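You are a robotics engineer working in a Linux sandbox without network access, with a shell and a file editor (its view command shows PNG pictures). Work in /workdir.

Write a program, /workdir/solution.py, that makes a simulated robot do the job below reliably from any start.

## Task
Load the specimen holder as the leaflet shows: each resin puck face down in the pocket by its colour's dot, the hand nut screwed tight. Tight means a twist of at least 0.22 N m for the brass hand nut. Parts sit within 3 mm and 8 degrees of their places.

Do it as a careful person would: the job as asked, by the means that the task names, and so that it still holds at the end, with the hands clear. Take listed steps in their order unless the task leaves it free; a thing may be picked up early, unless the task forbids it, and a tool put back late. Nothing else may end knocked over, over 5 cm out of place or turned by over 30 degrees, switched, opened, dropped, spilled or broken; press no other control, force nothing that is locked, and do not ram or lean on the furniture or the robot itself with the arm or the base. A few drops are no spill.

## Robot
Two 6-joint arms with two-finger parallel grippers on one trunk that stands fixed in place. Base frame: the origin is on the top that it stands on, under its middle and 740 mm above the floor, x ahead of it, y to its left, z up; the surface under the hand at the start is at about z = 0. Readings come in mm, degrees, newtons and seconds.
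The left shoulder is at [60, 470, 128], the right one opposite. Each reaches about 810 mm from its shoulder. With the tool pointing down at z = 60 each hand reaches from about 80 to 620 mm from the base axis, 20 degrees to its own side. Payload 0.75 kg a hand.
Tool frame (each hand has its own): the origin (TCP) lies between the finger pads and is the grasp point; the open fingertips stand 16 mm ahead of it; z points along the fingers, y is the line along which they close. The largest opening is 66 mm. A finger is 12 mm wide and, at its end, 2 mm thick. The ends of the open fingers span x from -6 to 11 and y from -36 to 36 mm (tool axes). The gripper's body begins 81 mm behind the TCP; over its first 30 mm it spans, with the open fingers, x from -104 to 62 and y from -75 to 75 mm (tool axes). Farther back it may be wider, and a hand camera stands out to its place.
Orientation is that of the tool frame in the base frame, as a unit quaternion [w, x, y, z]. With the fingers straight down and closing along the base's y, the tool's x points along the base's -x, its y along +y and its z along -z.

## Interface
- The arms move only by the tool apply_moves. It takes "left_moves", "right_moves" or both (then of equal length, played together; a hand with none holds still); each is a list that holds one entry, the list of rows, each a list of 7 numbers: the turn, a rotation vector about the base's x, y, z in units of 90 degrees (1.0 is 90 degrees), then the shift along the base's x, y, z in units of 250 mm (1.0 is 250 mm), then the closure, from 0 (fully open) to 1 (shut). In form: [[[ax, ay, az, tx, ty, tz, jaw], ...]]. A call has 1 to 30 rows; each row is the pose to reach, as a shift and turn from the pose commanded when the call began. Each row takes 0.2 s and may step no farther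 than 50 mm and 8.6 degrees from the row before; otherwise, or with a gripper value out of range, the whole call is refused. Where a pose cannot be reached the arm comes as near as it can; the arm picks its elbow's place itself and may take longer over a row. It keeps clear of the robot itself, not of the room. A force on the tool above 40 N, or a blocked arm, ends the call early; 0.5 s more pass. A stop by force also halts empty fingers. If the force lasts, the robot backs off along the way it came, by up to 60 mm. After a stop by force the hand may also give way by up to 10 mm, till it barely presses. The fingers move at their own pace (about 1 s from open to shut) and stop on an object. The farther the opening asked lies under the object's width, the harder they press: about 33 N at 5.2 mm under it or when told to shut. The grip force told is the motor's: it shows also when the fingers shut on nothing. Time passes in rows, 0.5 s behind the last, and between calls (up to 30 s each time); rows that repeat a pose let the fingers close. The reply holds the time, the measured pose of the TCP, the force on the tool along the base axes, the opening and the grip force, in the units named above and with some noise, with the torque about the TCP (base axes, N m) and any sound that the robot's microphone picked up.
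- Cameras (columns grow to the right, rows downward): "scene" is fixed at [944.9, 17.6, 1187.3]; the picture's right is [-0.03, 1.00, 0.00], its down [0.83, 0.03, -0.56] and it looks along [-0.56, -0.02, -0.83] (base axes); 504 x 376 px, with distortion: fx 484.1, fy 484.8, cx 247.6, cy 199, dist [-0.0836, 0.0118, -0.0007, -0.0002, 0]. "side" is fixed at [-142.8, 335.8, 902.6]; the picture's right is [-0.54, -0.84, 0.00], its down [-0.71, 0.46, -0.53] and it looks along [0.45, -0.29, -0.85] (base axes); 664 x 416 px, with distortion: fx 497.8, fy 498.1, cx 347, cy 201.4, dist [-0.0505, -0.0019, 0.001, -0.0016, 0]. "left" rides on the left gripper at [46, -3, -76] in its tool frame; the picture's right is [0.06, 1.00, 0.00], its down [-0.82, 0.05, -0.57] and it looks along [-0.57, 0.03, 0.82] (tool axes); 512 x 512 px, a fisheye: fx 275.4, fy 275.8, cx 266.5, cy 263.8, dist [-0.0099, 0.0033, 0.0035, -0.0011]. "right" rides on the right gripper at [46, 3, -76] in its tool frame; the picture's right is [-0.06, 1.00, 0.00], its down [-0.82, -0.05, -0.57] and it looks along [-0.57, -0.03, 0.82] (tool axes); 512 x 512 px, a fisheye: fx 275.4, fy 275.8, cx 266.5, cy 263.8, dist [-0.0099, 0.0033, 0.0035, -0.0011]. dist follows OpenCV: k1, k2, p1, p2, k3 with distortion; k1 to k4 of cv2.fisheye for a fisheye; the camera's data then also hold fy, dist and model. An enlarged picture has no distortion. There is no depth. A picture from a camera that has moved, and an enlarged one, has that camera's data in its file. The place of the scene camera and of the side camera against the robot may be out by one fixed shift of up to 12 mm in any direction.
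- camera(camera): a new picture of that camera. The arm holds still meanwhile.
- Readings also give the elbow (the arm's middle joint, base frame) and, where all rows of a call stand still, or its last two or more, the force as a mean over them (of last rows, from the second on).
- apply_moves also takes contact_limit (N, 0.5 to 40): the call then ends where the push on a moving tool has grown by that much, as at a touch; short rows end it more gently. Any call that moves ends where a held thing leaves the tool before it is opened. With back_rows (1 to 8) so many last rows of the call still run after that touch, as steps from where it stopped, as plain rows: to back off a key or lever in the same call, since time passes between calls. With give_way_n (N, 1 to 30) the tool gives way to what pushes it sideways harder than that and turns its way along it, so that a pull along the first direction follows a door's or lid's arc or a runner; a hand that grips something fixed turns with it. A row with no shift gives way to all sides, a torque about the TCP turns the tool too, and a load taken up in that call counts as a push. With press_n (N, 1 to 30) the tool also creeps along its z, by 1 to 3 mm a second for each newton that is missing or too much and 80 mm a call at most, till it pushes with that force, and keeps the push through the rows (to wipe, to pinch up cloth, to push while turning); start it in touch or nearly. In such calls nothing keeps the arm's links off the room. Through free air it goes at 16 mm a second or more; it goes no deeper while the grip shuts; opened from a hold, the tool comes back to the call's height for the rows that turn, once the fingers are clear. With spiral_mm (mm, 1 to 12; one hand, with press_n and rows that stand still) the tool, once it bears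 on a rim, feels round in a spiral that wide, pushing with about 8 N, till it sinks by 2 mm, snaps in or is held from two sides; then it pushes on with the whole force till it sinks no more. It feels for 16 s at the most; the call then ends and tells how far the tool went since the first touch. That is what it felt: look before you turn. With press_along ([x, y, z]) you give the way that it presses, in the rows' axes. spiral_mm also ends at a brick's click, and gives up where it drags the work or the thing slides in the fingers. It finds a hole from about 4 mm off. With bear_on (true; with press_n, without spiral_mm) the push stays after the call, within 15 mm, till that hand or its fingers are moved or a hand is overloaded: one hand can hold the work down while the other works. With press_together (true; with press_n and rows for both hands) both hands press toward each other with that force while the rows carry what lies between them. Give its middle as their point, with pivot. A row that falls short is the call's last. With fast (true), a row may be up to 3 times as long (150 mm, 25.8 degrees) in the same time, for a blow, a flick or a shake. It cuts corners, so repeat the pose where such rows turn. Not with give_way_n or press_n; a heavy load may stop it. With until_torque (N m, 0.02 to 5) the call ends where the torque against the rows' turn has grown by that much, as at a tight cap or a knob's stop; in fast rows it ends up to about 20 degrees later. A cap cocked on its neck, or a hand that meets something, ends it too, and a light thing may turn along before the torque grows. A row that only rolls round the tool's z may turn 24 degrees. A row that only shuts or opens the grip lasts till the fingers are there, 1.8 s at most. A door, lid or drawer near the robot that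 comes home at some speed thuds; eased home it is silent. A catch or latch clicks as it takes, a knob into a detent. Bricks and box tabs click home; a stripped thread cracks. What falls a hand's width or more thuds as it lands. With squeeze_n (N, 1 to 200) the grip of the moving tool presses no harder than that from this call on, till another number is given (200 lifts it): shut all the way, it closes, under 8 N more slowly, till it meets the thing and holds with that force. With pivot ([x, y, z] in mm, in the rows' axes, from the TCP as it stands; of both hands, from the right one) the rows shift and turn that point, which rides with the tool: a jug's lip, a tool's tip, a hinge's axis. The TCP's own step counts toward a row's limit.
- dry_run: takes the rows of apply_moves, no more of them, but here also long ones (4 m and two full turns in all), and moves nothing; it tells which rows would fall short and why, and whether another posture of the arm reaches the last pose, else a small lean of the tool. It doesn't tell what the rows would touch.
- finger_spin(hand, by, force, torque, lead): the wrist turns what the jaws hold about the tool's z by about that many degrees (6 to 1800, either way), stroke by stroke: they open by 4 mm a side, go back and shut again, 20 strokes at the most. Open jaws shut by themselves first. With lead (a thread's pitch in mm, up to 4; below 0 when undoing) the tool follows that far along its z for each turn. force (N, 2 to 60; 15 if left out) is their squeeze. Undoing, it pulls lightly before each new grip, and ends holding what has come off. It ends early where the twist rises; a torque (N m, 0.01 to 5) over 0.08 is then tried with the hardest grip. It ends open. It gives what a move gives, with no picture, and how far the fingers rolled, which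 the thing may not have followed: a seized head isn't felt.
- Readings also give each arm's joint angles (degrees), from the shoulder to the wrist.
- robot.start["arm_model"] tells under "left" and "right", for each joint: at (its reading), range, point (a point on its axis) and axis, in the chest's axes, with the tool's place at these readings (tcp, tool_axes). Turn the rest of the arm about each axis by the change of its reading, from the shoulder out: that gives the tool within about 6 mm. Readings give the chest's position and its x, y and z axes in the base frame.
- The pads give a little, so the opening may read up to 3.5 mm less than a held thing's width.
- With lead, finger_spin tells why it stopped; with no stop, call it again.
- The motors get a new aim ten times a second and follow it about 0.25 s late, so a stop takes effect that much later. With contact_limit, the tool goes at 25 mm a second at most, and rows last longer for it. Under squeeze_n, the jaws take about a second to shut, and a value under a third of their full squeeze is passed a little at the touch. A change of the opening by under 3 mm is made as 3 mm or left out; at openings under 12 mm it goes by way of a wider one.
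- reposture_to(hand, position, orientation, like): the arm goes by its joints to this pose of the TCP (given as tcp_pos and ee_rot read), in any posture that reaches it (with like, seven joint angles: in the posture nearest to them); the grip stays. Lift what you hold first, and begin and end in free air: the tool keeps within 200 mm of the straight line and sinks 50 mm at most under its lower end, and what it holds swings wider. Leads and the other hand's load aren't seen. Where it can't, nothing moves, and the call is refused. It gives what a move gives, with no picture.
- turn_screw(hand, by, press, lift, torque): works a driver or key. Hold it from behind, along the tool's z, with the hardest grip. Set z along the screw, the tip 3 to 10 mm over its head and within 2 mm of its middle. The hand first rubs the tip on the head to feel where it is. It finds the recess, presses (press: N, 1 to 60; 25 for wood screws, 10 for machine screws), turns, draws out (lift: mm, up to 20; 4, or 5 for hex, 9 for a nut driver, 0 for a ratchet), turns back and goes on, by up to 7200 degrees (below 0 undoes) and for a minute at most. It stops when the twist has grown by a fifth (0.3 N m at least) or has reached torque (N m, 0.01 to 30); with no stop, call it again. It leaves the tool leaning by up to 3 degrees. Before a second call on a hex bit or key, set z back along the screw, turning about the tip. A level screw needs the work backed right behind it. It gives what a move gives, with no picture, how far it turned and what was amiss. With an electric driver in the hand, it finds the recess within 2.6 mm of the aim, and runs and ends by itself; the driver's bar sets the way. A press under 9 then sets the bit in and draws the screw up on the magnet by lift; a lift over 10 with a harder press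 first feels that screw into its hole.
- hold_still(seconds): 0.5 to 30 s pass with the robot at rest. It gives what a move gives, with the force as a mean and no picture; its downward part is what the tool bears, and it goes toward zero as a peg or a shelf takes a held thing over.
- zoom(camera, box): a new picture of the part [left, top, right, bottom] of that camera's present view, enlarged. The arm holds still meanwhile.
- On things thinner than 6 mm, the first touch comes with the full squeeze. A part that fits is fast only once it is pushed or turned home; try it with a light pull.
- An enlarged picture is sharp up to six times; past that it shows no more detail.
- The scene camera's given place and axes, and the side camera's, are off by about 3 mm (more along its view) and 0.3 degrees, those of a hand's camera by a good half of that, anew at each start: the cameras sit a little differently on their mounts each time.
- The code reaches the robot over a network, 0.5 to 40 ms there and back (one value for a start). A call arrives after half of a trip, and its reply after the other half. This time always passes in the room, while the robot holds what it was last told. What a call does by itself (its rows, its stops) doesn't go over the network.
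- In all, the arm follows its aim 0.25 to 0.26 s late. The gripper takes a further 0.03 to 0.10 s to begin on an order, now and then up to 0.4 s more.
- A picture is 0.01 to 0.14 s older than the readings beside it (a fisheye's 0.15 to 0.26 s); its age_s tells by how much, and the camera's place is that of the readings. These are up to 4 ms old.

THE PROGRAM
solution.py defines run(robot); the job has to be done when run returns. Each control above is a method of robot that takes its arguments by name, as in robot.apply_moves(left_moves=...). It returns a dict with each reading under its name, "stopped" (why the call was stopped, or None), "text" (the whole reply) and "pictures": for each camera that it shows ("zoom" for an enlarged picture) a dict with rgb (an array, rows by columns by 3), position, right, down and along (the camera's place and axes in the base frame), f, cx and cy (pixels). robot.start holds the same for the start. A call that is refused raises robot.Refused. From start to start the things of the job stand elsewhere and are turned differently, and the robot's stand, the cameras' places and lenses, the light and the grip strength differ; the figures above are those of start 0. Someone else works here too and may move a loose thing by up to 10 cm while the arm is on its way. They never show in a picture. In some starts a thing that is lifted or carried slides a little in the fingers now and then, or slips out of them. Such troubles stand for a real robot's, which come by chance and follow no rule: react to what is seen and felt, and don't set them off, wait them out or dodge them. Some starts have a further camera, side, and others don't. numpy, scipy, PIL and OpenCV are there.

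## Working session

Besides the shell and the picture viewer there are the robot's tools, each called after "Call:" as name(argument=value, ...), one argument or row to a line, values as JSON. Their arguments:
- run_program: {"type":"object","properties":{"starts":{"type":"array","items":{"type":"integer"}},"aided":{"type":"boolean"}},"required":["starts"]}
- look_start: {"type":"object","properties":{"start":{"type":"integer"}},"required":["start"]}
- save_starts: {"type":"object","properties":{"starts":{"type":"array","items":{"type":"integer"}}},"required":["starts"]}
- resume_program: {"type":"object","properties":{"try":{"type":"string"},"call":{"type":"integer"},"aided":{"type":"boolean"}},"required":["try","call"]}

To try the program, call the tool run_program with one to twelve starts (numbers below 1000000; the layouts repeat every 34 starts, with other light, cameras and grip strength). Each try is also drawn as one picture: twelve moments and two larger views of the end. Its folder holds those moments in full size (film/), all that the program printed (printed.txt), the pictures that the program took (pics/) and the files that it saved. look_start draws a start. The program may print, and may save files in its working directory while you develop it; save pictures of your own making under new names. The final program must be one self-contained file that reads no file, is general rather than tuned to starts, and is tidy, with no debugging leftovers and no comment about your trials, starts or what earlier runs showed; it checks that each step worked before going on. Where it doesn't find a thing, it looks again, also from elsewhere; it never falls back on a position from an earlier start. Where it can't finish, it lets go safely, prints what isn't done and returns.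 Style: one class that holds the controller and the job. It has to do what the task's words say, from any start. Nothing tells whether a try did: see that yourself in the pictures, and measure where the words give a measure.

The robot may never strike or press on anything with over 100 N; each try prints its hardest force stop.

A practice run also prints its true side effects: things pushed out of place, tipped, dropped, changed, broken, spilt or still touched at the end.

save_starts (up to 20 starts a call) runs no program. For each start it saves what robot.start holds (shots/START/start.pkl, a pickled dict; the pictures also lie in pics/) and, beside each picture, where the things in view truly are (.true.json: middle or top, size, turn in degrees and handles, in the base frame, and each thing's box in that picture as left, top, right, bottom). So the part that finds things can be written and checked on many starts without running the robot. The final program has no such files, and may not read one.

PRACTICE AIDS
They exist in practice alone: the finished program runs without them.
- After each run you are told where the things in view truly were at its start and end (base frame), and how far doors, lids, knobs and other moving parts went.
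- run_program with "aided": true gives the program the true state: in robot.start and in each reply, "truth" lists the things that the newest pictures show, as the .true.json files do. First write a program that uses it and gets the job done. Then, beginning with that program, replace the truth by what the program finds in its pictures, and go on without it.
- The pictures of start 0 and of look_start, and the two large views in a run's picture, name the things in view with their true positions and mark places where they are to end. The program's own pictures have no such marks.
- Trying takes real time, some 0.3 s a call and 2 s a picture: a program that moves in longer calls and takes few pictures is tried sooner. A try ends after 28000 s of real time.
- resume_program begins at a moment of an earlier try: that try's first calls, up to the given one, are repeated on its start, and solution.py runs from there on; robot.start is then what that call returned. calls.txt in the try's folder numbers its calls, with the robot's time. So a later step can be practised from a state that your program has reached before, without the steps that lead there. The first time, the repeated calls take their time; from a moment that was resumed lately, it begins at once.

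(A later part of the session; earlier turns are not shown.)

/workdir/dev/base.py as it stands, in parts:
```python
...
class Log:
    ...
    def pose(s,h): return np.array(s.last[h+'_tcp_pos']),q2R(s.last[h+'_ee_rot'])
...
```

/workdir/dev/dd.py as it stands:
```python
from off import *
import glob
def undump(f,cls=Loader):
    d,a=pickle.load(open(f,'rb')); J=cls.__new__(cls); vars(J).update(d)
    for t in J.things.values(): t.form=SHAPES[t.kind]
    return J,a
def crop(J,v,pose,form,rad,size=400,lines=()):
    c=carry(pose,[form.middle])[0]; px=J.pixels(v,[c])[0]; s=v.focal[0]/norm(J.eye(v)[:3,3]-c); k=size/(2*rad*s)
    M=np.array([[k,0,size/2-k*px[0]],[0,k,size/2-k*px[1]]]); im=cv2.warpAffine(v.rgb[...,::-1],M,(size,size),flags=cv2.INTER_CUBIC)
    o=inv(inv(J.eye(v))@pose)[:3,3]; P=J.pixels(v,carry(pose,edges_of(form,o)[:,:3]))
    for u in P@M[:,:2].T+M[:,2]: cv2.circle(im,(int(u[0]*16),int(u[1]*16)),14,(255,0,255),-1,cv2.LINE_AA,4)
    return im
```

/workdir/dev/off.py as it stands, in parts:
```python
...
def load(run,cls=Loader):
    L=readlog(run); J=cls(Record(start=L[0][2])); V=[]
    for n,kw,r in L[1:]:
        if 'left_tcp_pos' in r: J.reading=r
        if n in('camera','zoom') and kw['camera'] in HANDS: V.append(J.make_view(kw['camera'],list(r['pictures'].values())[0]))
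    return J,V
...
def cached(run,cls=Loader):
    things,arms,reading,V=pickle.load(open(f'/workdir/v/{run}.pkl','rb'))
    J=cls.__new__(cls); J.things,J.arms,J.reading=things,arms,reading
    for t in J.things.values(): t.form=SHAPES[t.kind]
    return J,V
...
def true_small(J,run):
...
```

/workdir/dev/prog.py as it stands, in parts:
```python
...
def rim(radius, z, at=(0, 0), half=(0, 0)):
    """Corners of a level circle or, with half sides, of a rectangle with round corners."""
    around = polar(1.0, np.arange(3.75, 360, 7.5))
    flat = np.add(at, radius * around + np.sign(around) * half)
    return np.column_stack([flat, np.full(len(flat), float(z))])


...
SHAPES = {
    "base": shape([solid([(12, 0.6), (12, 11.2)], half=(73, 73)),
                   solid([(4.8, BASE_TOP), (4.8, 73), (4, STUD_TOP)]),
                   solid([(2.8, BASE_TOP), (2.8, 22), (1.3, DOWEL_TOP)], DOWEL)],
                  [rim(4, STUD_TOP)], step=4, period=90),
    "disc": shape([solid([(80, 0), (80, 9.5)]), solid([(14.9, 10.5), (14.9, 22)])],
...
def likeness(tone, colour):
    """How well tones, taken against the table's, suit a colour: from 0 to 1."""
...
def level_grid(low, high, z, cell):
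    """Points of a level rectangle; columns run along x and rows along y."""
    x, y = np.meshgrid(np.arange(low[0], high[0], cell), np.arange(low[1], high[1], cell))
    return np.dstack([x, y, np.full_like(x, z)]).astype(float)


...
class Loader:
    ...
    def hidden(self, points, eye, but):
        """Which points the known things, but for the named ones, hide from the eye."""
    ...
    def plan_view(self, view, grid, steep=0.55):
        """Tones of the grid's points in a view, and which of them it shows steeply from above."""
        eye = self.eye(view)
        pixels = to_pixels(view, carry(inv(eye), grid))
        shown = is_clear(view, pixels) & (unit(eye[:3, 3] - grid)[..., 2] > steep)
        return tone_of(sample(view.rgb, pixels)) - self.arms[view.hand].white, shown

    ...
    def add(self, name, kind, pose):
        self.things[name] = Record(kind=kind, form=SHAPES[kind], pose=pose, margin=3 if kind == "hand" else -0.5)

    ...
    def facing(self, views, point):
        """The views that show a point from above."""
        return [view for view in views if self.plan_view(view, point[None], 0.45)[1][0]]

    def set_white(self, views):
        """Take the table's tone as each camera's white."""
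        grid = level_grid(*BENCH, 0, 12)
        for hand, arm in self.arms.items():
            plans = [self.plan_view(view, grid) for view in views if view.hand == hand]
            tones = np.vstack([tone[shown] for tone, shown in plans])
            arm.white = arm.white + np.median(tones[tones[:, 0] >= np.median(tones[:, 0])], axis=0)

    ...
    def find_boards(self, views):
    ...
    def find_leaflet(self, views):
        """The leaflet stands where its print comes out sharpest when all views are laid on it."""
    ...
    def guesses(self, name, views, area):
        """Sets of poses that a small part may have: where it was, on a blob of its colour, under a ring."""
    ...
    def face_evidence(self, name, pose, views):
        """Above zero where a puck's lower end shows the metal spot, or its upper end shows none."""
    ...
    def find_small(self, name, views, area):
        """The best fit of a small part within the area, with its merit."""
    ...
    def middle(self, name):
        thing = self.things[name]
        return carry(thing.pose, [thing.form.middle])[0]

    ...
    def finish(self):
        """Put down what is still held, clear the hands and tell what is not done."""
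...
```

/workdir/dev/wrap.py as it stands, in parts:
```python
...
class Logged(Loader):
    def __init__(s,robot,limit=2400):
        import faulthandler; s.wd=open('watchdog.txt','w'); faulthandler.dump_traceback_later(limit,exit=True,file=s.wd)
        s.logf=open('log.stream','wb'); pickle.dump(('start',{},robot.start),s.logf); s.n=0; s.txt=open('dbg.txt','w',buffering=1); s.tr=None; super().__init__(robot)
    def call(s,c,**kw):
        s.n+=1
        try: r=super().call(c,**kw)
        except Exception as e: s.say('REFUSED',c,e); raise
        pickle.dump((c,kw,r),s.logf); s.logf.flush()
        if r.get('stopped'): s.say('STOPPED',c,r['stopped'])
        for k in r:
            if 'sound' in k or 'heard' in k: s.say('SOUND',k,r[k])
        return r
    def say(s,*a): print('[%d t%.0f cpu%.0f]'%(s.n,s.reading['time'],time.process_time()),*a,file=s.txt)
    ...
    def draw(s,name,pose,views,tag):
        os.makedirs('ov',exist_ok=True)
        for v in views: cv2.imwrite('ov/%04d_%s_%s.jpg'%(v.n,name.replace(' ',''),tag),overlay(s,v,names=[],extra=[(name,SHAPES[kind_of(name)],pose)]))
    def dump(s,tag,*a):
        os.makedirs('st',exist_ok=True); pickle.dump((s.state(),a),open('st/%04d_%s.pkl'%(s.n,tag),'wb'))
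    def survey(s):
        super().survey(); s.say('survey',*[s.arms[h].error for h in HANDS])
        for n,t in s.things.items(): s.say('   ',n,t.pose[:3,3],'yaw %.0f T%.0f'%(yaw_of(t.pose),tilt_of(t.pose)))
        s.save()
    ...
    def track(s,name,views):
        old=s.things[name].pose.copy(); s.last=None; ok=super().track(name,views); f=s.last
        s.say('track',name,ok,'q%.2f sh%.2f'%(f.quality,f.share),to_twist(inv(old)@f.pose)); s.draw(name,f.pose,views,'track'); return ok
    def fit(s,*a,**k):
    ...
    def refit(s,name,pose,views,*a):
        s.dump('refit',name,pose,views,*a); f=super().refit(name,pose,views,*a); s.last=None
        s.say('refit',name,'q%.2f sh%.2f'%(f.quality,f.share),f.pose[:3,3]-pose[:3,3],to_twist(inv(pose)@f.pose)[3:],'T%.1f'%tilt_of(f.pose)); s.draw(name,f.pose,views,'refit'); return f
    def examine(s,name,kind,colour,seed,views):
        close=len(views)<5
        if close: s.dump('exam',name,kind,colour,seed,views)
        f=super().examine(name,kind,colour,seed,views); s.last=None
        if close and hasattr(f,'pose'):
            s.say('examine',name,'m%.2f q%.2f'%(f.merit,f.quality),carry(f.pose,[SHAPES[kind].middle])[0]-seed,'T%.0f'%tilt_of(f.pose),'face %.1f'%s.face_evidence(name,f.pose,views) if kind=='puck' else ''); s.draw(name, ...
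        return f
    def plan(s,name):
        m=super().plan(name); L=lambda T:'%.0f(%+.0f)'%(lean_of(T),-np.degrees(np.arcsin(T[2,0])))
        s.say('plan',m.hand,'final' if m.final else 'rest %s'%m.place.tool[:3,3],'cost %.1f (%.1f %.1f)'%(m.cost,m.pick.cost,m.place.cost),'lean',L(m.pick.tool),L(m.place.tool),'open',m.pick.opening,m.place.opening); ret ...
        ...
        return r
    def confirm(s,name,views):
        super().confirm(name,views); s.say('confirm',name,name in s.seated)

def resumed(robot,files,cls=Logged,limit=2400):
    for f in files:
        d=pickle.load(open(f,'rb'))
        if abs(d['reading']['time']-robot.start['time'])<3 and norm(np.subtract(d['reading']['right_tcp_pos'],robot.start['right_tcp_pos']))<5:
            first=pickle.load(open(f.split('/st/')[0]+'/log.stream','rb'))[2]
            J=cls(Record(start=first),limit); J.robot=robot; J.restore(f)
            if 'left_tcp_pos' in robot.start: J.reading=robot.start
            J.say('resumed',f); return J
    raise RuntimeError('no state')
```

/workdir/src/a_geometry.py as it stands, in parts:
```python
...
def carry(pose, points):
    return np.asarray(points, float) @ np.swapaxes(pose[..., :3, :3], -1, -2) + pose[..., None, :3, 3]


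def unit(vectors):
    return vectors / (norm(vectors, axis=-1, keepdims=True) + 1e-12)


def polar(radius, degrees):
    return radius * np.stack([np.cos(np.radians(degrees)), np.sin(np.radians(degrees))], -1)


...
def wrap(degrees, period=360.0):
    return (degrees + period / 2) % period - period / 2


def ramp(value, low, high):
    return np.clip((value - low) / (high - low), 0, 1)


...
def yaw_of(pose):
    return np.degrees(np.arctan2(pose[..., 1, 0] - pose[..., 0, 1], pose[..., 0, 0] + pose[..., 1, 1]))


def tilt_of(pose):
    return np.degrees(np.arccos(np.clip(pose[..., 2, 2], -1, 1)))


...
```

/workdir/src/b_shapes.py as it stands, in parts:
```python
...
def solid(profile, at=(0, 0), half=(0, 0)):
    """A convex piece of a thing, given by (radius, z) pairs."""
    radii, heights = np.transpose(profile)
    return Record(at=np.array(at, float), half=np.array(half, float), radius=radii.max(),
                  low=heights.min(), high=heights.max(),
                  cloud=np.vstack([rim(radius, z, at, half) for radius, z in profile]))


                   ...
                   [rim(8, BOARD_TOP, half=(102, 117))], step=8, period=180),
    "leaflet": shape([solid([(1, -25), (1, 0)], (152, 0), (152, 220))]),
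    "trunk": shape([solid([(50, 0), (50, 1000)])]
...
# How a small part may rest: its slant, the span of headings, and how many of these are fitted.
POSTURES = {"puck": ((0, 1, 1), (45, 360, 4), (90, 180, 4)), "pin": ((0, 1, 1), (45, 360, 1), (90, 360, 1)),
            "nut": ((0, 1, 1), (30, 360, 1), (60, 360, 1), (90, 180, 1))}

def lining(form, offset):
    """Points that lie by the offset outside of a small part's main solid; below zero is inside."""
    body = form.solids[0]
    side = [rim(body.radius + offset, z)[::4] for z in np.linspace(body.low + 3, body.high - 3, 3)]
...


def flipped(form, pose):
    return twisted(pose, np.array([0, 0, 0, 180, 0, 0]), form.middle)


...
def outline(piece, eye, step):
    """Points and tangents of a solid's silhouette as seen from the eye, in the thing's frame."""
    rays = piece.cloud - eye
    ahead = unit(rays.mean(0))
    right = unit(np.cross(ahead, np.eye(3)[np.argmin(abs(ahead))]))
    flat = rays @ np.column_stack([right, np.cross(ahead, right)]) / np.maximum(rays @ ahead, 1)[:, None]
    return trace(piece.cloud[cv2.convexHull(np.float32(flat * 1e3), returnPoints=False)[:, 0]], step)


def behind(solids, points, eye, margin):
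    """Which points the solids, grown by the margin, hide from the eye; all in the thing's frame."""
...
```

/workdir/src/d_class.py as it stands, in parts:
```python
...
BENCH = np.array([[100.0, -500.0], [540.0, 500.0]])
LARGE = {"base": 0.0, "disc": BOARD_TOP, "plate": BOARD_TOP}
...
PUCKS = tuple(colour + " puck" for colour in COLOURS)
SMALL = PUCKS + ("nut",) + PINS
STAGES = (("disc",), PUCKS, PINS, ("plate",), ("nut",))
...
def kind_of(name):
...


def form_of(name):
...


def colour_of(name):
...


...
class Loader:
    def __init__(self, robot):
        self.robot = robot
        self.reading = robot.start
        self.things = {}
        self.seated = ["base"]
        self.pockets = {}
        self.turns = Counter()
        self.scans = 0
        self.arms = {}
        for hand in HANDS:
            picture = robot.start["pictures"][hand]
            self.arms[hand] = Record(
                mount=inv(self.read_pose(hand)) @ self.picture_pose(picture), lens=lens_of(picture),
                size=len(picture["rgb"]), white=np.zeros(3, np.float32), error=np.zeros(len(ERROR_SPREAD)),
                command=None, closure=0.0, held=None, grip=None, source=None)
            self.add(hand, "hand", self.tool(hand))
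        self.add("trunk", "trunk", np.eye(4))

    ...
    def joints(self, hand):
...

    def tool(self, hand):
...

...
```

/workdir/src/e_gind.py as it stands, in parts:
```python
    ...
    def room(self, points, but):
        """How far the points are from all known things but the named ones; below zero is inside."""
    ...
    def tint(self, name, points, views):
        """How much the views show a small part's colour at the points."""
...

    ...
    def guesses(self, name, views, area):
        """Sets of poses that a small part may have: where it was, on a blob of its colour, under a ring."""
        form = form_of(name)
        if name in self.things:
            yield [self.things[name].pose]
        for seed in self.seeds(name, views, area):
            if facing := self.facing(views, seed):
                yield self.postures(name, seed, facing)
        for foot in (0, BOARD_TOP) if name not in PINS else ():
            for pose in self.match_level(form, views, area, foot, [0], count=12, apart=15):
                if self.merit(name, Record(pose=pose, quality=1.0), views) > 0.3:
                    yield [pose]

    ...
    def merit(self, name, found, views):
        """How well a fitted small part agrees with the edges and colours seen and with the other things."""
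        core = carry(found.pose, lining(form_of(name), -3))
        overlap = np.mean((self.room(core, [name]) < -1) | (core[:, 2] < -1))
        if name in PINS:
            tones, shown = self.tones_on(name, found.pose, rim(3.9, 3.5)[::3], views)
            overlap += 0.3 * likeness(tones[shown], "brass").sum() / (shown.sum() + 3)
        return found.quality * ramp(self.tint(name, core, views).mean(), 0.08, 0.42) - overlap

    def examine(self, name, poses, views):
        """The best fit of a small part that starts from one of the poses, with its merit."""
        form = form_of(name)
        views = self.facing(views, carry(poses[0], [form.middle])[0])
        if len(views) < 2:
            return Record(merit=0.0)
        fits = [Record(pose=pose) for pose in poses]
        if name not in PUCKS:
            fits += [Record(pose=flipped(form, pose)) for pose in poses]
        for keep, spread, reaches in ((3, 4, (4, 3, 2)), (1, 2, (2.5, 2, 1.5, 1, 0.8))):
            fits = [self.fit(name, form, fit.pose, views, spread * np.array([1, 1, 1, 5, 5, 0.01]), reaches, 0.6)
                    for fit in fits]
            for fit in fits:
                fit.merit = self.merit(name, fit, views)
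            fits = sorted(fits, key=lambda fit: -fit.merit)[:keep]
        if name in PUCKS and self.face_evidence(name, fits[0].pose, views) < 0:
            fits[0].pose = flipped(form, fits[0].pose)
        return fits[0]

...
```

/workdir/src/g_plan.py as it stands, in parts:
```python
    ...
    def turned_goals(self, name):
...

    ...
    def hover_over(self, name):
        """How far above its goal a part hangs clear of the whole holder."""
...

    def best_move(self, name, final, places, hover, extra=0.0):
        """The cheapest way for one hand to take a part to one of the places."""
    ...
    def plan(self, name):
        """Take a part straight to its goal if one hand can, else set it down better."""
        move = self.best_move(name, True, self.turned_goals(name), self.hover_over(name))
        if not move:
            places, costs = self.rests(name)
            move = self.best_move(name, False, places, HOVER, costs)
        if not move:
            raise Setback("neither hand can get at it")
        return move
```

```bash
cd /workdir; sed -i 's/command=None, closure=0.0, held=None, grip=None, source=None)/command=self.read_pose(hand), closure=0.0, held=None, grip=None, source=None)/' src/d_class.py
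python3 - <<'E'
p='dev/wrap.py'; s=open(p).read()
a=s.index('    def examine(s'); b=s.index('    def plan(s')
s=s[:a]+'''    def find_small(s,name,views,area):
        close=len(views)<5
        if close: s.dump('exam',name,views,area)
        f=super().find_small(name,views,area); s.last=None
        if hasattr(f,'pose'):
            c=carry(f.pose,[form_of(name).middle])[0]
            s.say('find',name,'n%d m%.2f q%.2f'%(len(views),f.merit,f.quality),c-area.mean(0).tolist().__add__([s.middle(name)[2]]) if close else c,'T%.0f'%tilt_of(f.pose),'face %.1f'%s.face_evidence(name,f.pose,s.facing(views,c)) if name in PUCKS else '')
            if close: s.draw(name,f.pose,views,'exam')
        else: s.say('find',name,'nothing')
        return f
    def find_large(s,name,views,area):
        s.dump('large',name,views,area); ok=super().find_large(name,views,area); s.say('find_large',name,ok,s.things[name].pose[:3,3],'T%.1f'%tilt_of(s.things[name].pose)); return ok
    def find_loose_things(s,views):
        s.dump('loose',views); super().find_loose_things(views)
    def recover(s,name,again):
        s.say('SETBACK',name,sys.exc_info()[1])
        try: super().recover(name,again)
        except Setback as e: s.say('SETBACK in recover',e); raise
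    def roll(s,hand,angle,pace,**k):
        st=super().roll(hand,angle,pace,**k); r=s.reading
        if pace<20: s.say('roll','J6 %.0f'%s.joints(hand)[5],s.tool(hand)[:3,3],'Mz',r[hand+'_wrist_torque'][2],r[hand+'_opening'],'STOP' if st else '')
        return st
    def height_in_place(s,name,views,*a):
        h=super().height_in_place(name,views,*a)
        if s.last is not False and norm(s.things[name].pose[:2,3]-s.things['base'].pose[:2,3])<80: s.say('in place',name,'%.1f'%h)
        return h
'''+s[b:]
a=s.index('    def confirm(s'); b=s.index('def resumed')
s=s[:a]+s[b:]
s=s.replace("s.draw(name,f.pose,views,'track'); return ok","(len(views)<5 and (f.quality<.65 or name not in s.seated)) and s.draw(name,f.pose,views,'track'); return ok")
s=s.replace("s.draw(name,f.pose,views,'refit'); return f","(f.quality<.7 or name in LARGE) and s.draw(name,f.pose,views,'refit'); return f")
s=s.replace("s.tr=None; super().__init__(robot)","s.tr=s.last=None; super().__init__(robot)")
s=s.replace("        if r.get('stopped'): s.say('STOPPED',c,r['stopped'])","        if r.get('stopped') and 'until_torque' not in kw: s.say('STOPPED',c,r['stopped'])")
s=s.replace("        for n,t in s.things.items(): s.say('   ',n,t.pose[:3,3],'yaw %.0f T%.0f'%(yaw_of(t.pose),tilt_of(t.pose)))","        for n in LARGE: t=s.things[n]; s.say('   ',n,t.pose[:3,3],'yaw %.0f'%yaw_of(t.pose))")
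s+='''
def main(J):
    try: J.load()
    except Exception: J.say(traceback.format_exc())
    try: J.finish()
    except Exception: J.say(traceback.format_exc())
    J.say('END',[n for st in STAGES for n in st if n not in J.seated])
'''
open(p,'w').write(s)
E
python3 tools/build.py; cd dev; cat > t10.py <<'E'
from off import *
for run in sys.argv[1:]:
    J,V=cached(run); t0=time.time(); J.seated=['base']
    for a in J.arms.values(): a.white=np.zeros(3,np.float32)
    J.set_white(V); J.find_boards(V); J.find_leaflet(V); TS=true_small(J,run); out=[]
    for name in SMALL:
        t1=time.time(); b=J.find_small(name,V,BENCH); J.add(name,kind_of(name),b.pose); c=carry(b.pose,[[0,0,{'puck':12,'pin':20,'nut':8}[kind_of(name)]]])[0]
        key=name.split()[0] if name in PUCKS else kind_of(name)
        k,tc,tt=min([t for t in TS if t[0]==key],key=lambda t:norm(t[1]-c))
        out.append('%s %.2f e%.0f%s%s'%(key[:3],b.merit,norm(c-tc),' T%.0f/%d'%(tilt_of(b.pose),tt) if tt or tilt_of(b.pose)>5 else '',' %.0fs'%(time.time()-t1) if time.time()-t1>2.5 else ''))
    print(run[4:],'%.0fs'%(time.time()-t0),' | '.join(out),flush=True)
E
cat > t14.py <<'E'
from dd import *
for f in sorted(glob.glob('/workdir/runs/01[56]_*/st/*_exam.pkl')):
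    J,a=undump(f); name,kind,colour,seed,views=a; t=time.time(); c=J.middle(name)
    r=J.find_small(name,views,c[:2]+np.array([[-25],[25]])*(1 if views[0].fisheye is None else 5))
    if r.merit>.8 and name in PUCKS and tilt_of(r.pose)<1.5: continue
    print(f[18:-9],name,len(views),'m%.2f'%r.merit,*(['q%.2f'%r.quality,carry(r.pose,[SHAPES[kind].middle])[0]-c,'T%.1f'%tilt_of(r.pose)] if r.merit else []),'%.1fs'%(time.time()-t))
E
(python3 t10.py 010_start{1,4,5,6,9,10} > /tmp/o1.txt 2>&1 &  python3 t10.py 010_start{11,19,22,29,31} > /tmp/o2.txt 2>&1; python3 t14.py > /tmp/o3.txt 2>&1; wait); cat /tmp/o1.txt /tmp/o2.txt /tmp/o3.txt
```

```text
start1 14s red 0.82 e3 | yel 0.83 e2 | gre 0.83 e3 | blu 0.75 e1 T91/90 | bla 0.78 e2 | whi 0.78 e2 | nut 0.78 e3 T58/57 | pin 0.85 e3 | pin 0.94 e3 | pin 0.92 e2
start4 13s red 0.82 e3 | yel 0.88 e1 | gre 0.87 e5 T91/90 | blu 0.82 e2 | bla 0.82 e2 | whi 0.81 e3 | nut 0.90 e3 | pin 0.89 e4 | pin 0.89 e3 | pin 0.89 e4 T1/2
start5 13s red 0.79 e2 | yel 0.81 e1 | gre 0.83 e1 | blu 0.83 e1 T91/90 | bla 0.76 e1 | whi 0.78 e2 | nut 0.93 e3 | pin 0.89 e1 | pin 0.86 e1 | pin 0.79 e1 T89/90
start6 28s red 0.74 e2 | yel 0.77 e3 | gre 0.80 e9 | blu 0.72 e2 | bla 0.68 e5 5s | whi 0.76 e3 | nut 0.57 e4 T26/53 5s | pin 0.77 e6 | pin 0.67 e7 4s | pin 0.63 e8 T90/90 4s
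start9 13s red 0.77 e1 | yel 0.83 e1 | gre 0.82 e1 | blu 0.82 e1 | bla 0.79 e1 | whi 0.75 e2 | nut 0.75 e2 T86/90 | pin 0.77 e1 | pin 0.94 e1 | pin 0.89 e1
start10 16s red 0.76 e3 | yel 0.82 e3 | gre 0.81 e4 | blu 0.67 e2 T88/90 | bla 0.78 e3 | whi 0.73 e5 | nut 0.84 e5 | pin 0.83 e3 | pin 0.80 e3 | pin 0.75 e4 T91/90
start11 23s red 0.80 e3 | yel 0.66 e2 T91/90 4s | gre 0.79 e3 | blu 0.84 e2 | bla 0.77 e563 T51/0 | whi 0.79 e4 | nut 0.62 e6 T51/90 5s | pin 0.88 e2 | pin 0.72 e2 | pin 0.68 e3 4s
start19 17s red 0.81 e1 | yel 0.82 e1 | gre 0.81 e2 | blu 0.81 e0 | bla 0.77 e1 | whi 0.75 e1 | nut 0.81 e1 T54/55 | pin 0.85 e2 | pin 0.83 e0 | pin 0.59 e1 4s
start22 14s red 0.79 e1 | yel 0.76 e0 T92/90 | gre 0.79 e3 | blu 0.77 e1 | bla 0.76 e2 | whi 0.77 e1 | nut 0.75 e5 T88/90 | pin 0.89 e2 | pin 0.84 e2 | pin 0.95 e2
start29 18s red 0.84 e2 | yel 0.80 e1 | gre 0.75 e3 T90/90 | blu 0.81 e2 | bla 0.80 e2 | whi 0.60 e4 T83/90 5s | nut 0.89 e3 | pin 0.86 e4 T4/4 | pin 0.93 e3 | pin 0.85 e3 T90/90
start31 17s red 0.81 e4 | yel 0.81 e3 | gre 0.85 e5 | blu 0.79 e3 T90/90 | bla 0.77 e4 | whi 0.77 e5 | nut 0.58 e6 T85/90 5s | pin 0.78 e5 | pin 0.83 e5 | pin 0.78 e6
start13/st/0338 black puck 2 m0.39 q0.39 [ 29.98 -31.27  16.91] T5.4 0.5s
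start13/st/0345 black puck 3 m0.86 q0.86 [ 39.47 -45.51   0.58] T1.8 2.1s
start13/st/0349 black puck 2 m0.30 q0.30 [ 26.97 -33.42  12.24] T88.8 0.5s
start13/st/0355 black puck 3 m0.80 q0.80 [ 39.4  -45.2   -0.01] T1.0 1.6s
start13/st/0359 black puck 2 m0.19 q0.22 [ 32.5  -21.15   7.62] T86.2 0.6s
start13/st/0366 black puck 3 m0.83 q0.83 [ 39.65 -45.76   0.72] T1.8 1.5s
start3/st/0390 second pin 2 m0.97 q0.97 [-0.14 -0.1   0.62] T0.1 0.1s
start3/st/0434 second pin 2 m0.94 q0.94 [-0.51  0.92 -0.53] T0.1 0.1s
start3/st/0477 third pin 2 m0.97 q0.97 [ 0.49 -0.26 -0.14] T0.1 0.1s
start3/st/0518 first pin 2 m0.97 q0.97 [ 0.73 -0.31  0.37] T0.1 0.1s
start3/st/0561 first pin 2 m0.95 q0.95 [-1.07 -0.13 -1.63] T0.2 0.1s
start3/st/0601 first pin 2 m0.93 q0.93 [-0.08 -0.08  0.28] T0.2 0.1s
start3/st/0691 nut 2 m0.87 q0.96 [-0.58  0.38  0.9 ] T0.3 0.1s
start3/st/0698 nut 3 m0.90 q0.90 [-0.11  0.1   0.06] T1.6 0.2s
start5/st/0097 blue puck 3 m0.91 q0.91 [-0.63  0.65 -0.24] T90.1 0.1s
start5/st/0362 black puck 2 m0.13 q0.30 [30.8   9.12 31.  ] T45.5 0.4s
start5/st/0369 black puck 3 m0.83 q0.83 [58.96 -7.39 -0.05] T1.7 2.2s
start5/st/0373 black puck 2 m0.25 q0.25 [33.87  5.19 22.  ] T36.6 0.4s
start5/st/0423 third pin 3 m0.89 q0.90 [-0.37 -0.26  0.78] T89.7 0.2s
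start5/st/0467 second pin 2 m0.96 q0.96 [ 0.25 -0.96  0.08] T0.3 0.1s
start5/st/0512 first pin 2 m0.97 q0.97 [-0.16 -0.36  0.95] T0.3 0.1s
start5/st/0554 first pin 2 m0.97 q0.97 [-1.11  0.74 -0.4 ] T0.2 0.1s
start5/st/0645 nut 2 m0.96 q0.96 [ 1.    0.47 -0.2 ] T0.2 0.1s
start5/st/0651 nut 3 m0.87 q0.87 [ 0.38  0.13 -1.03] T0.7 0.2s
start8/st/0382 second pin 2 m0.90 q0.92 [-0.27  0.66  0.71] T0.3 0.1s
start8/st/0422 first pin 2 m0.96 q0.96 [-0.24  0.5   1.02] T0.2 0.1s
start8/st/0469 third pin 2 m0.98 q0.98 [ 0.55 -0.1   0.06] T0.1 0.1s
start8/st/0560 nut 2 m0.96 q0.96 [-0.18  0.64  1.36] T0.2 0.1s
start8/st/0560 nut 2 m0.96 q0.96 [-0.    0.44  0.75] T0.3 0.1s
```

```bash
cd /workdir/dev; cat > t15.py <<'E'
from dd import *
ims=[]
for run,name in (('010_start11','black puck'),('010_start11','nut'),('010_start6','nut'),('010_start31','nut')):
    J,V=cached(run); J.seated=['base']
    for a in J.arms.values(): a.white=np.zeros(3,np.float32)
    J.set_white(V); J.find_boards(V); J.find_leaflet(V)
    for k,poses in enumerate(J.guesses(name,V,BENCH)):
        f=J.examine(name,poses,V)
        if hasattr(f,'pose'): print(run,name,k,len(poses),'m%.2f q%.2f sh%.1f'%(f.merit,f.quality,f.share),f.pose[:3,3],'T%.0f'%tilt_of(f.pose),len(J.facing(V,f.pose[:3,3])))
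    b=J.find_small(name,V,BENCH); F=sorted(J.facing(V,b.pose[:3,3]),key=lambda v:norm(J.eye(v)[:3,3]-b.pose[:3,3]))[:6]
    row=[crop(J,v,b.pose,form_of(name),40,250) for v in F]
    ims.append(np.hstack(row+[row[0]*0]*(6-len(row))))
cv2.imwrite('/workdir/v/a.png',np.vstack(ims))
E
python3 t15.py
```

```text
010_start11 black puck 0 9 m0.77 q0.77 sh0.9 [ 505.58 -267.77   23.46] T51 3
010_start11 black puck 1 9 m0.75 q0.75 sh6.7 [261.01 234.15  18.85] T1 7
010_start11 black puck 2 9 m0.20 q0.29 sh4.8 [410.78 172.64  31.86] T79 6
010_start11 black puck 3 9 m0.45 q0.45 sh1.9 [ 519.32 -338.34   34.62] T86 5
010_start11 black puck 4 9 m0.35 q0.37 sh4.0 [417.13 223.46  42.91] T169 5
010_start11 black puck 5 9 m0.18 q0.28 sh3.9 [366.64 148.31  30.68] T85 7
010_start11 black puck 6 1 m-0.12 q0.36 sh5.6 [260.97 229.36   6.03] T16 7
010_start11 black puck 7 1 m0.75 q0.75 sh6.7 [260.98 234.12  18.85] T1 7
010_start11 black puck 8 1 m-0.04 q0.58 sh4.2 [372.21 247.29  31.38] T173 6
010_start11 black puck 9 1 m-0.02 q0.61 sh5.1 [328.02 171.16  30.76] T169 7
010_start11 black puck 10 1 m0.07 q0.60 sh4.9 [328.39 223.2   30.94] T168 7
010_start11 nut 0 4 m0.62 q0.62 sh2.9 [ 367.71 -405.45   11.5 ] T51 4
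010_start11 nut 1 4 m0.44 q0.44 sh8.2 [188.49  81.53   5.91] T27 9
010_start11 nut 2 4 m0.21 q0.21 sh4.0 [473.05 341.98  23.38] T92 4
010_start11 nut 3 4 m0.12 q0.23 sh3.8 [426.02 309.26  26.54] T35 5
010_start11 nut 4 1 m0.43 q0.43 sh8.2 [187.63  80.98   2.79] T13 9
010_start11 nut 5 1 m0.43 q0.43 sh3.0 [ 371.15 -399.61   -1.53] T3 4
010_start6 nut 0 4 m0.57 q0.57 sh2.7 [ 365.43 -366.38    8.25] T26 3
010_start6 nut 1 4 m0.45 q0.45 sh7.1 [236.51 123.83  19.79] T30 8
010_start6 nut 2 4 m0.15 q0.31 sh6.5 [284.5  342.69  20.6 ] T131 6
010_start6 nut 3 4 m0.24 q0.25 sh4.8 [435.4  341.37  20.66] T96 5
010_start6 nut 4 4 m0.16 q0.20 sh4.1 [412.6  297.55  32.01] T88 6
010_start6 nut 5 1 m0.46 q0.52 sh2.5 [ 367.05 -370.72    2.39] T12 3
010_start6 nut 6 1 m0.45 q0.45 sh7.1 [237.49 123.85  19.4 ] T26 8
010_start31 nut 0 4 m0.47 q0.49 sh8.0 [236.3  158.23  24.61] T57 8
010_start31 nut 1 4 m0.58 q0.58 sh3.8 [ 462.95 -360.49   17.33] T85 4
010_start31 nut 2 4 m0.14 q0.23 sh4.6 [414.48 348.57  45.15] T120 5
010_start31 nut 3 4 m0.08 q0.17 sh4.5 [357.99 339.99  49.23] T122 5
010_start31 nut 4 4 m0.18 q0.23 sh5.2 [297.26 331.99  33.58] T91 5
010_start31 nut 5 1 m0.43 q0.43 sh7.8 [240.4  159.78  20.05] T22 8
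```

View /workdir/v/a.png

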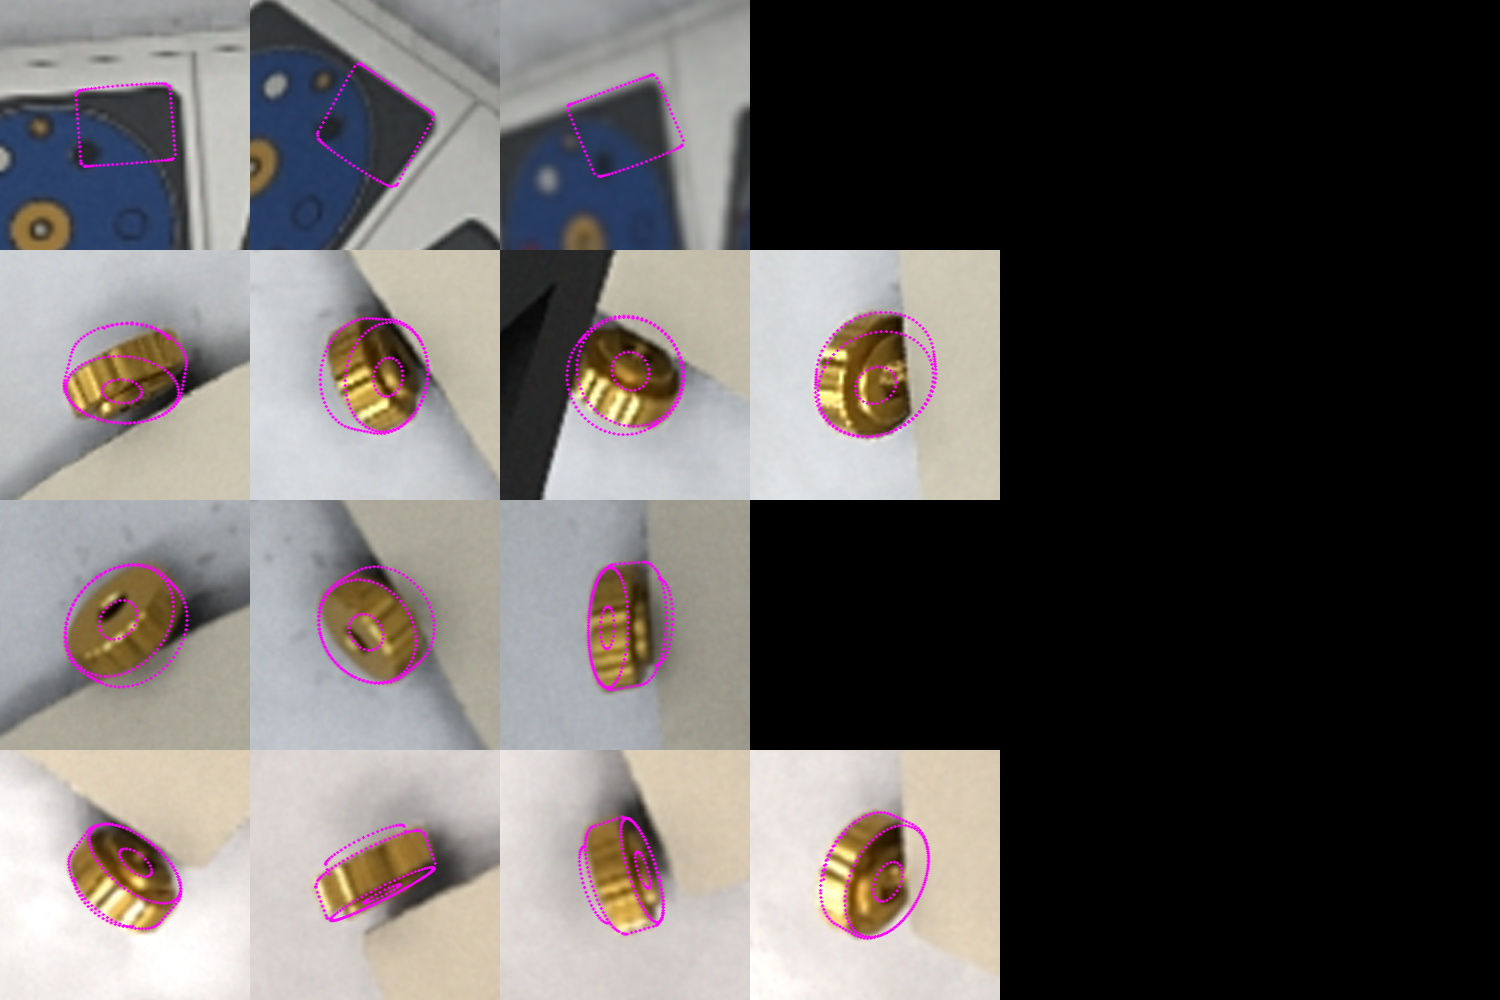

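```bash
cd /workdir; python3 - <<'E'
p='src/e_gind.py'; s=open(p).read()
s=s.replace('''        return found.quality * ramp(self.tint(name, core, views).mean(), 0.08, 0.42) - overlap
''','''        tint = self.tint(name, core, views).mean()
        return found.quality * ramp(tint, 0.08, 0.42) * ramp(found.share, 0.4, 1.4) - overlap

    def cover(self, name, pose, views):
        """How much of its colour a small part's silhouette covers, less what else it covers."""
        form, total = form_of(name), 0.0
        coloured = form.solids[:1] if name in PINS else form.solids
        for view in views:
            eye = carry(inv(pose), [self.eye(view)[:3, 3]])[0]
            points = form.middle + level_grid((-27, -27), (28, 28), 0, 1.2).reshape(-1, 3) @ across(eye - form.middle)
            points = carry(pose, points[behind(coloured, 2 * points - eye, eye, 0)])
            tone, shown = self.plan_view(view, points, -1)
            shown &= ~self.hidden(points, self.eye(view)[:3, 3], (name, view.hand, "trunk"))
            total += (likeness(tone[shown], colour_of(name)) - 0.35).sum()
        return total / len(views) / (35 * form.solids[0].radius)
''')
s=s.replace("Record(pose=pose, quality=1.0)","Record(pose=pose, quality=1.0, share=2.0)")
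s=s.replace('''        for keep, spread, reaches in ((3, 4, (4, 3, 2)), (1, 2,''','''        for keep, spread, reaches in ((4, 4, (4, 3, 2)), (1, 2,''')
s=s.replace('''key=lambda fit: -fit.merit)[:keep]''','''key=lambda fit: -fit.merit - 1.5 * self.cover(name, fit.pose, views))[:keep]''')
open(p,'w').write(s)
p='src/b_shapes.py'; s=open(p).read()
s=s.replace('''    ahead = unit(rays.mean(0))
    right = unit(np.cross(ahead, np.eye(3)[np.argmin(abs(ahead))]))
    flat = rays @ np.column_stack([right, np.cross(ahead, right)]) / np.maximum(rays @ ahead, 1)[:, None]
''','''    seen = rays @ across(rays.mean(0)).T
    flat = seen[:, :2] / np.maximum(seen[:, 2:], 1)
''')
s=s.replace('"nut": ((0, 1, 1), (30, 360, 1), (60, 360, 1), (90, 180, 1))','"nut": ((0, 1, 1), (30, 360, 2), (60, 360, 4), (90, 180, 4))')
s=s.replace('"pin": ((0, 1, 1), (45, 360, 1), (90, 360, 1))','"pin": ((0, 1, 1), (45, 360, 2), (90, 360, 2))')
s=s.replace("solid([(1, -25), (1, 0)], (152, 0), (152, 220))","solid([(1, -25), (1, 8)], (152, 0), (152, 220))")
open(p,'w').write(s)
p='src/a_geometry.py'; s=open(p).read()
s=s.replace('''def polar(radius''','''def across(direction):
    """Two unit vectors across a direction, and one along it."""
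    along = unit(direction)
    first = unit(np.cross(along, np.eye(3)[np.argmin(abs(along))]))
    return np.array([first, np.cross(along, first), along])


def polar(radius''')
open(p,'w').write(s)
E
cd dev; cat > t15.py <<'E'
from dd import *
ims=[]
for run,name in (('010_start9','nut'),('010_start11','nut'),('010_start6','nut'),('010_start31','nut'),('010_start22','nut')):
    J,V=cached(run); J.seated=['base']
    for a in J.arms.values(): a.white=np.zeros(3,np.float32)
    J.set_white(V); J.find_boards(V); J.find_leaflet(V); t=time.time()
    b=J.find_small(name,V,BENCH); F=sorted(J.facing(V,b.pose[:3,3]),key=lambda v:norm(J.eye(v)[:3,3]-b.pose[:3,3]))
    form=form_of(name); c=carry(b.pose,[form.middle])[0]
    print(run,'m%.2f c%.2f T%.0f'%(b.merit,J.cover(name,b.pose,F),tilt_of(b.pose)),'flip c%.2f'%J.cover(name,flipped(form,b.pose),F),c,[(x[1],x[2]) for x in true_small(J,run) if x[0]=='nut'],'%.1fs'%(time.time()-t))
    row=[crop(J,v,b.pose,form_of(name),40,250) for v in F[:6]]
    ims.append(np.hstack(row+[row[0]*0]*(6-len(row))))
cv2.imwrite('/workdir/v/a.png',np.vstack(ims))
E
python3 t15.py
```

```text
010_start9 m0.75 c0.45 T86 flip c0.43 [ 367.39 -399.2    16.77] [(array([ 364.2 , -396.69,   17.  ]), 90)] 1.6s
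010_start11 m0.79 c0.38 T89 flip c0.39 [ 369.02 -398.24   17.86] [(array([ 373.89, -395.95,   17.  ]), 90)] 1.8s
010_start6 m0.85 c0.45 T54 flip c0.43 [ 363.76 -372.27   16.79] [(array([ 360.28, -369.76,   17.  ]), 53)] 1.6s
010_start31 m0.73 c0.35 T88 flip c0.31 [ 462.55 -352.56   18.23] [(array([ 456.96, -351.25,   17.  ]), 90)] 4.2s
010_start22 m0.75 c0.40 T88 flip c0.41 [ 407.09 -400.91   17.89] [(array([ 406.14, -398.4 ,   18.  ]), 90)] 1.8s
```

View /workdir/v/a.png

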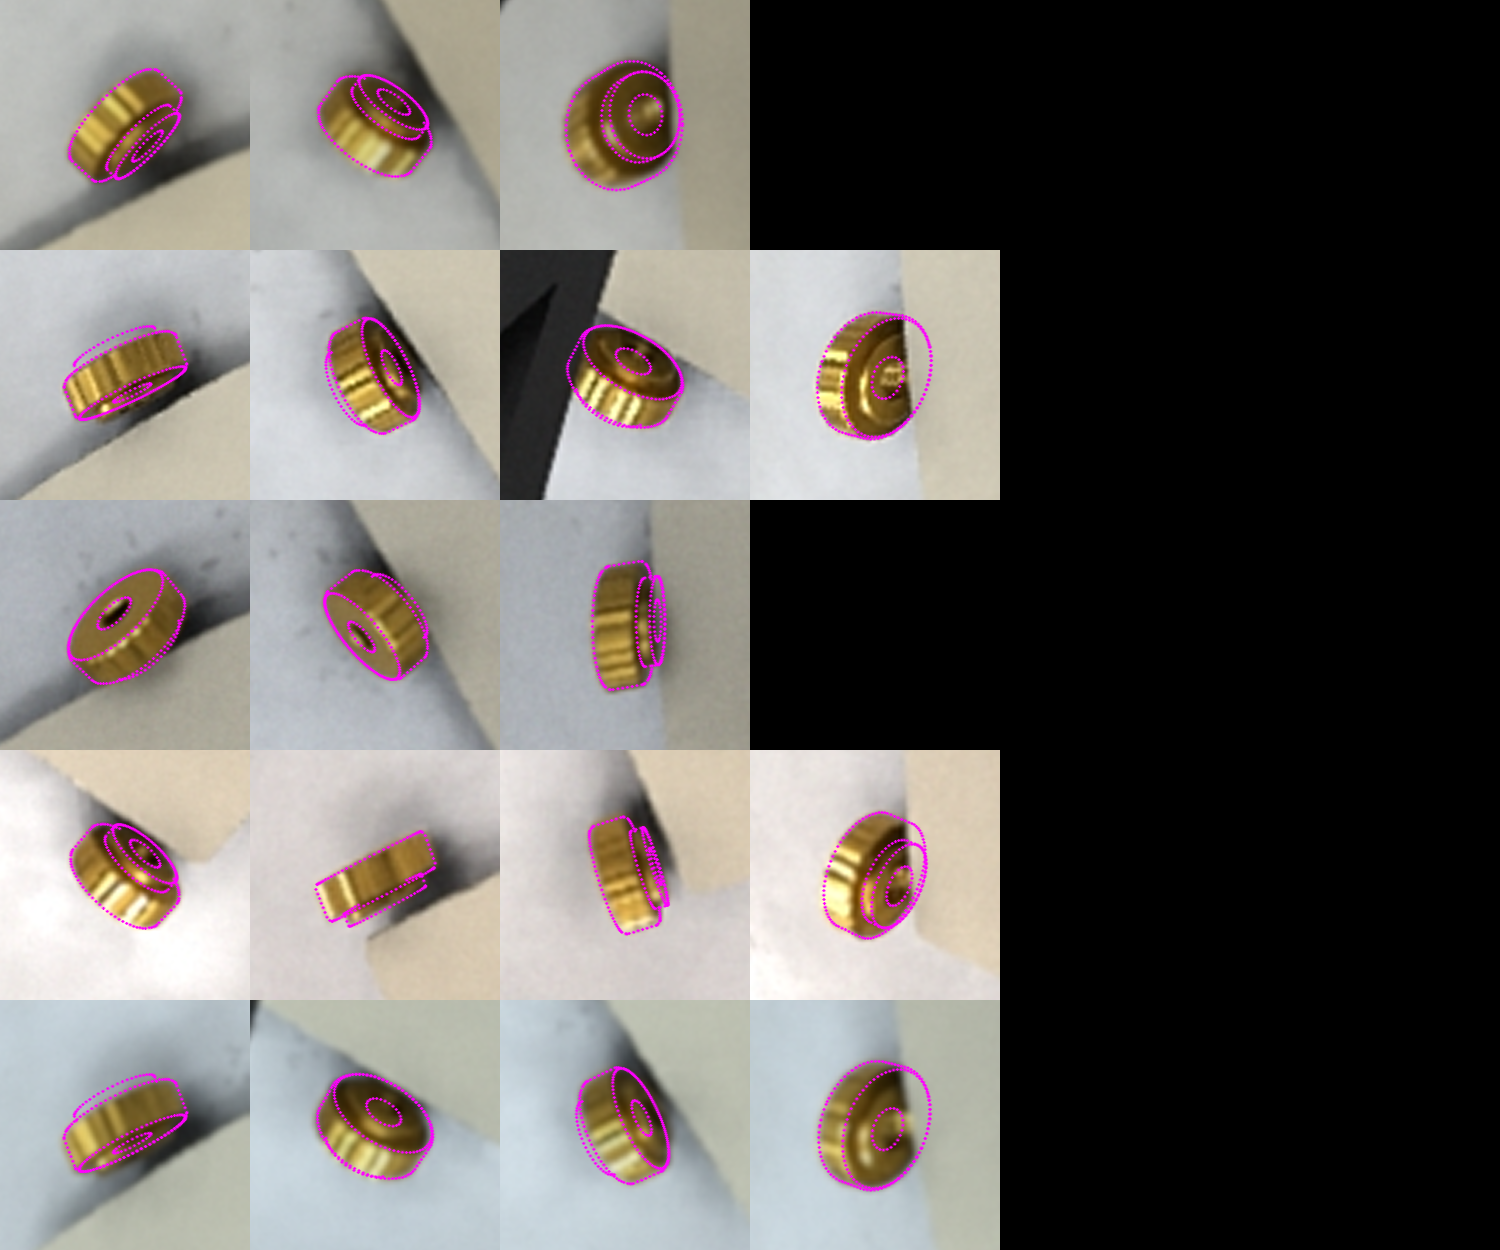

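```bash
cd /workdir; python3 - <<'E'
p='src/e_gind.py'; s=open(p).read()
s=s.replace('''        core = carry(found.pose, lining(form_of(name), -3))
        overlap = np.mean((self.room(core, [name]) < -1) | (core[:, 2] < -1))
''','''        def buried(points):
            return np.mean(np.minimum(self.room(points, [name]), points[:, 2]) < -1)

        core = carry(found.pose, lining(form_of(name), -3))
        overlap = buried(core)
        if name == "nut":
            overlap += 0.3 * buried(carry(found.pose, rim(12, 0.7)))
''')
open(p,'w').write(s)
p='src/g_plan.py'; s=open(p).read()
s=s.replace('''        """Take a part straight to its goal if one hand can, else set it down better."""
        move = self.best_move(name, True, self.turned_goals(name), self.hover_over(name))
''','''        """Take a part straight to its goal if one hand can, else set it down better.

        A nut on its edge is always laid flat first, where it shows plainly which side is up.
        """
        on_edge = name == "nut" and tilt_of(self.things[name].pose) > 70
        move = not on_edge and self.best_move(name, True, self.turned_goals(name), self.hover_over(name))
''')
open(p,'w').write(s)
E
python3 tools/build.py; cd dev; (python3 t10.py 010_start{1,4,5,6,9,10} > /tmp/o1.txt 2>&1 &  python3 t10.py 010_start{11,19,22,29,31} > /tmp/o2.txt 2>&1; wait); cat /tmp/o1.txt /tmp/o2.txt; cat t11.py
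```

```text
start1 18s red 0.82 e3 | yel 0.83 e2 | gre 0.83 e3 | blu 0.75 e1 T91/90 | bla 0.78 e2 | whi 0.77 e2 | nut 0.78 e3 T58/57 | pin 0.85 e3 | pin 0.94 e3 | pin 0.92 e2
start4 18s red 0.82 e3 | yel 0.88 e1 | gre 0.87 e5 T91/90 | blu 0.82 e2 | bla 0.82 e2 | whi 0.81 e3 | nut 0.90 e3 | pin 0.89 e4 | pin 0.89 e3 | pin 0.89 e4 T1/2
start5 17s red 0.79 e2 | yel 0.81 e1 | gre 0.83 e1 | blu 0.83 e1 T91/90 | bla 0.76 e1 | whi 0.78 e2 | nut 0.93 e3 | pin 0.89 e1 | pin 0.86 e1 | pin 0.79 e1 T89/90
start6 34s red 0.74 e2 | yel 0.77 e3 | gre 0.80 e9 | blu 0.72 e2 | bla 0.68 e5 7s | whi 0.76 e3 | nut 0.85 e4 T54/53 | pin 0.77 e6 | pin 0.67 e7 7s | pin 0.63 e8 T90/90 7s
start9 18s red 0.77 e1 | yel 0.83 e1 | gre 0.82 e1 | blu 0.82 e1 | bla 0.79 e1 | whi 0.75 e2 | nut 0.75 e2 T86/90 | pin 0.77 e1 | pin 0.94 e1 | pin 0.89 e1
start10 22s red 0.76 e3 | yel 0.82 e3 | gre 0.81 e4 | blu 0.67 e2 T88/90 3s | bla 0.78 e3 | whi 0.73 e5 | nut 0.84 e5 | pin 0.83 e3 | pin 0.80 e3 | pin 0.75 e4 T91/90 3s
start11 27s red 0.80 e3 | yel 0.66 e2 T91/90 5s | gre 0.79 e3 | blu 0.84 e2 | bla 0.75 e2 | whi 0.79 e4 | nut 0.79 e7 T89/90 | pin 0.88 e2 | pin 0.72 e2 | pin 0.68 e3 7s
start19 24s red 0.81 e1 | yel 0.82 e1 | gre 0.81 e2 | blu 0.81 e0 | bla 0.77 e1 | whi 0.75 e1 | nut 0.84 e1 T53/55 | pin 0.85 e2 3s | pin 0.83 e0 3s | pin 0.59 e1 6s
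start22 18s red 0.79 e1 | yel 0.76 e0 T92/90 | gre 0.79 e3 | blu 0.77 e1 | bla 0.76 e2 | whi 0.77 e1 | nut 0.75 e5 T88/90 | pin 0.89 e2 | pin 0.84 e2 | pin 0.95 e2
start29 22s red 0.84 e2 | yel 0.80 e1 | gre 0.75 e3 T90/90 | blu 0.81 e2 | bla 0.80 e2 | whi 0.60 e4 T83/90 5s | nut 0.89 e3 | pin 0.86 e4 T4/4 | pin 0.93 e3 | pin 0.85 e3 T90/90
start31 18s red 0.81 e4 | yel 0.81 e3 | gre 0.85 e5 | blu 0.79 e3 T90/90 | bla 0.77 e4 | whi 0.77 e5 | nut 0.73 e6 T88/90 | pin 0.78 e5 | pin 0.83 e5 | pin 0.78 e6
from off import *
# offline planner test on cached surveys
def prep(run):
    J,V=cached(run+'_all'); old=J.things; J.things={}
    ren={**{c:c+' puck' for c in COLOURS},'pin1':PINS[0],'pin2':PINS[1],'pin3':PINS[2]}
    for n,t in old.items(): J.things[ren.get(n,n)]=t
    for h in HANDS: J.add(h,'hand',REST[h])
    J.add('trunk','trunk',np.eye(4)); J.seated=['base']; J.pockets={n:i for i,n in enumerate(PUCKS)}
    return J,V
def lean(T): return '%.0f(%+.0f)'%(lean_of(T),-np.degrees(np.arcsin(T[2,0])))
def sim(J):
    for stage in STAGES:
        for name in sorted(stage,key=lambda n:-tilt_of(J.things[n].pose)):
            for k in range(4):
                t0=time.time(); th=J.things[name]; tl=tilt_of(th.pose)
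                try: m=J.plan(name)
                except Setback as e: print('  !!',name,e,'tilt %.0f'%tl,th.pose[:3,3]); th.pose=J.goals(name)[0]; J.seated.append(name); break
                grip=inv(m.pick.tool)@th.pose; new=m.place.tool@grip
                if tl>10 or m.cost>8 or not m.final or time.time()-t0>1: print('  %-12s %-5s T%3.0f'%(name,m.hand,tl),'final' if m.final else 'rest T%.0f %s'%(tilt_of(new),new[:3,3].round()),'cost %.1f (%.1f %.1f)'%(m.cost,m.pick.cost,m.place.cost),'lean',lean(m.pick.tool),lean(m.place.tool),'open',m.pick.opening,m.place.opening,'t %.1f'%(time.time()-t0))
                if m.final: th.pose=new; J.seated.append(name); break
                if tilt_of(new)<45: c=carry(new,[th.form.middle])[0]; new=shift(c[0],c[1],carry(new,th.form.cloud)[:,2].min())
                th.pose=new
if __name__=='__main__':
  for run in sys.argv[1:] or RUNS:
    J,V=prep(run); print(run,J.things['base'].pose[:2,3]); sim(J)
```

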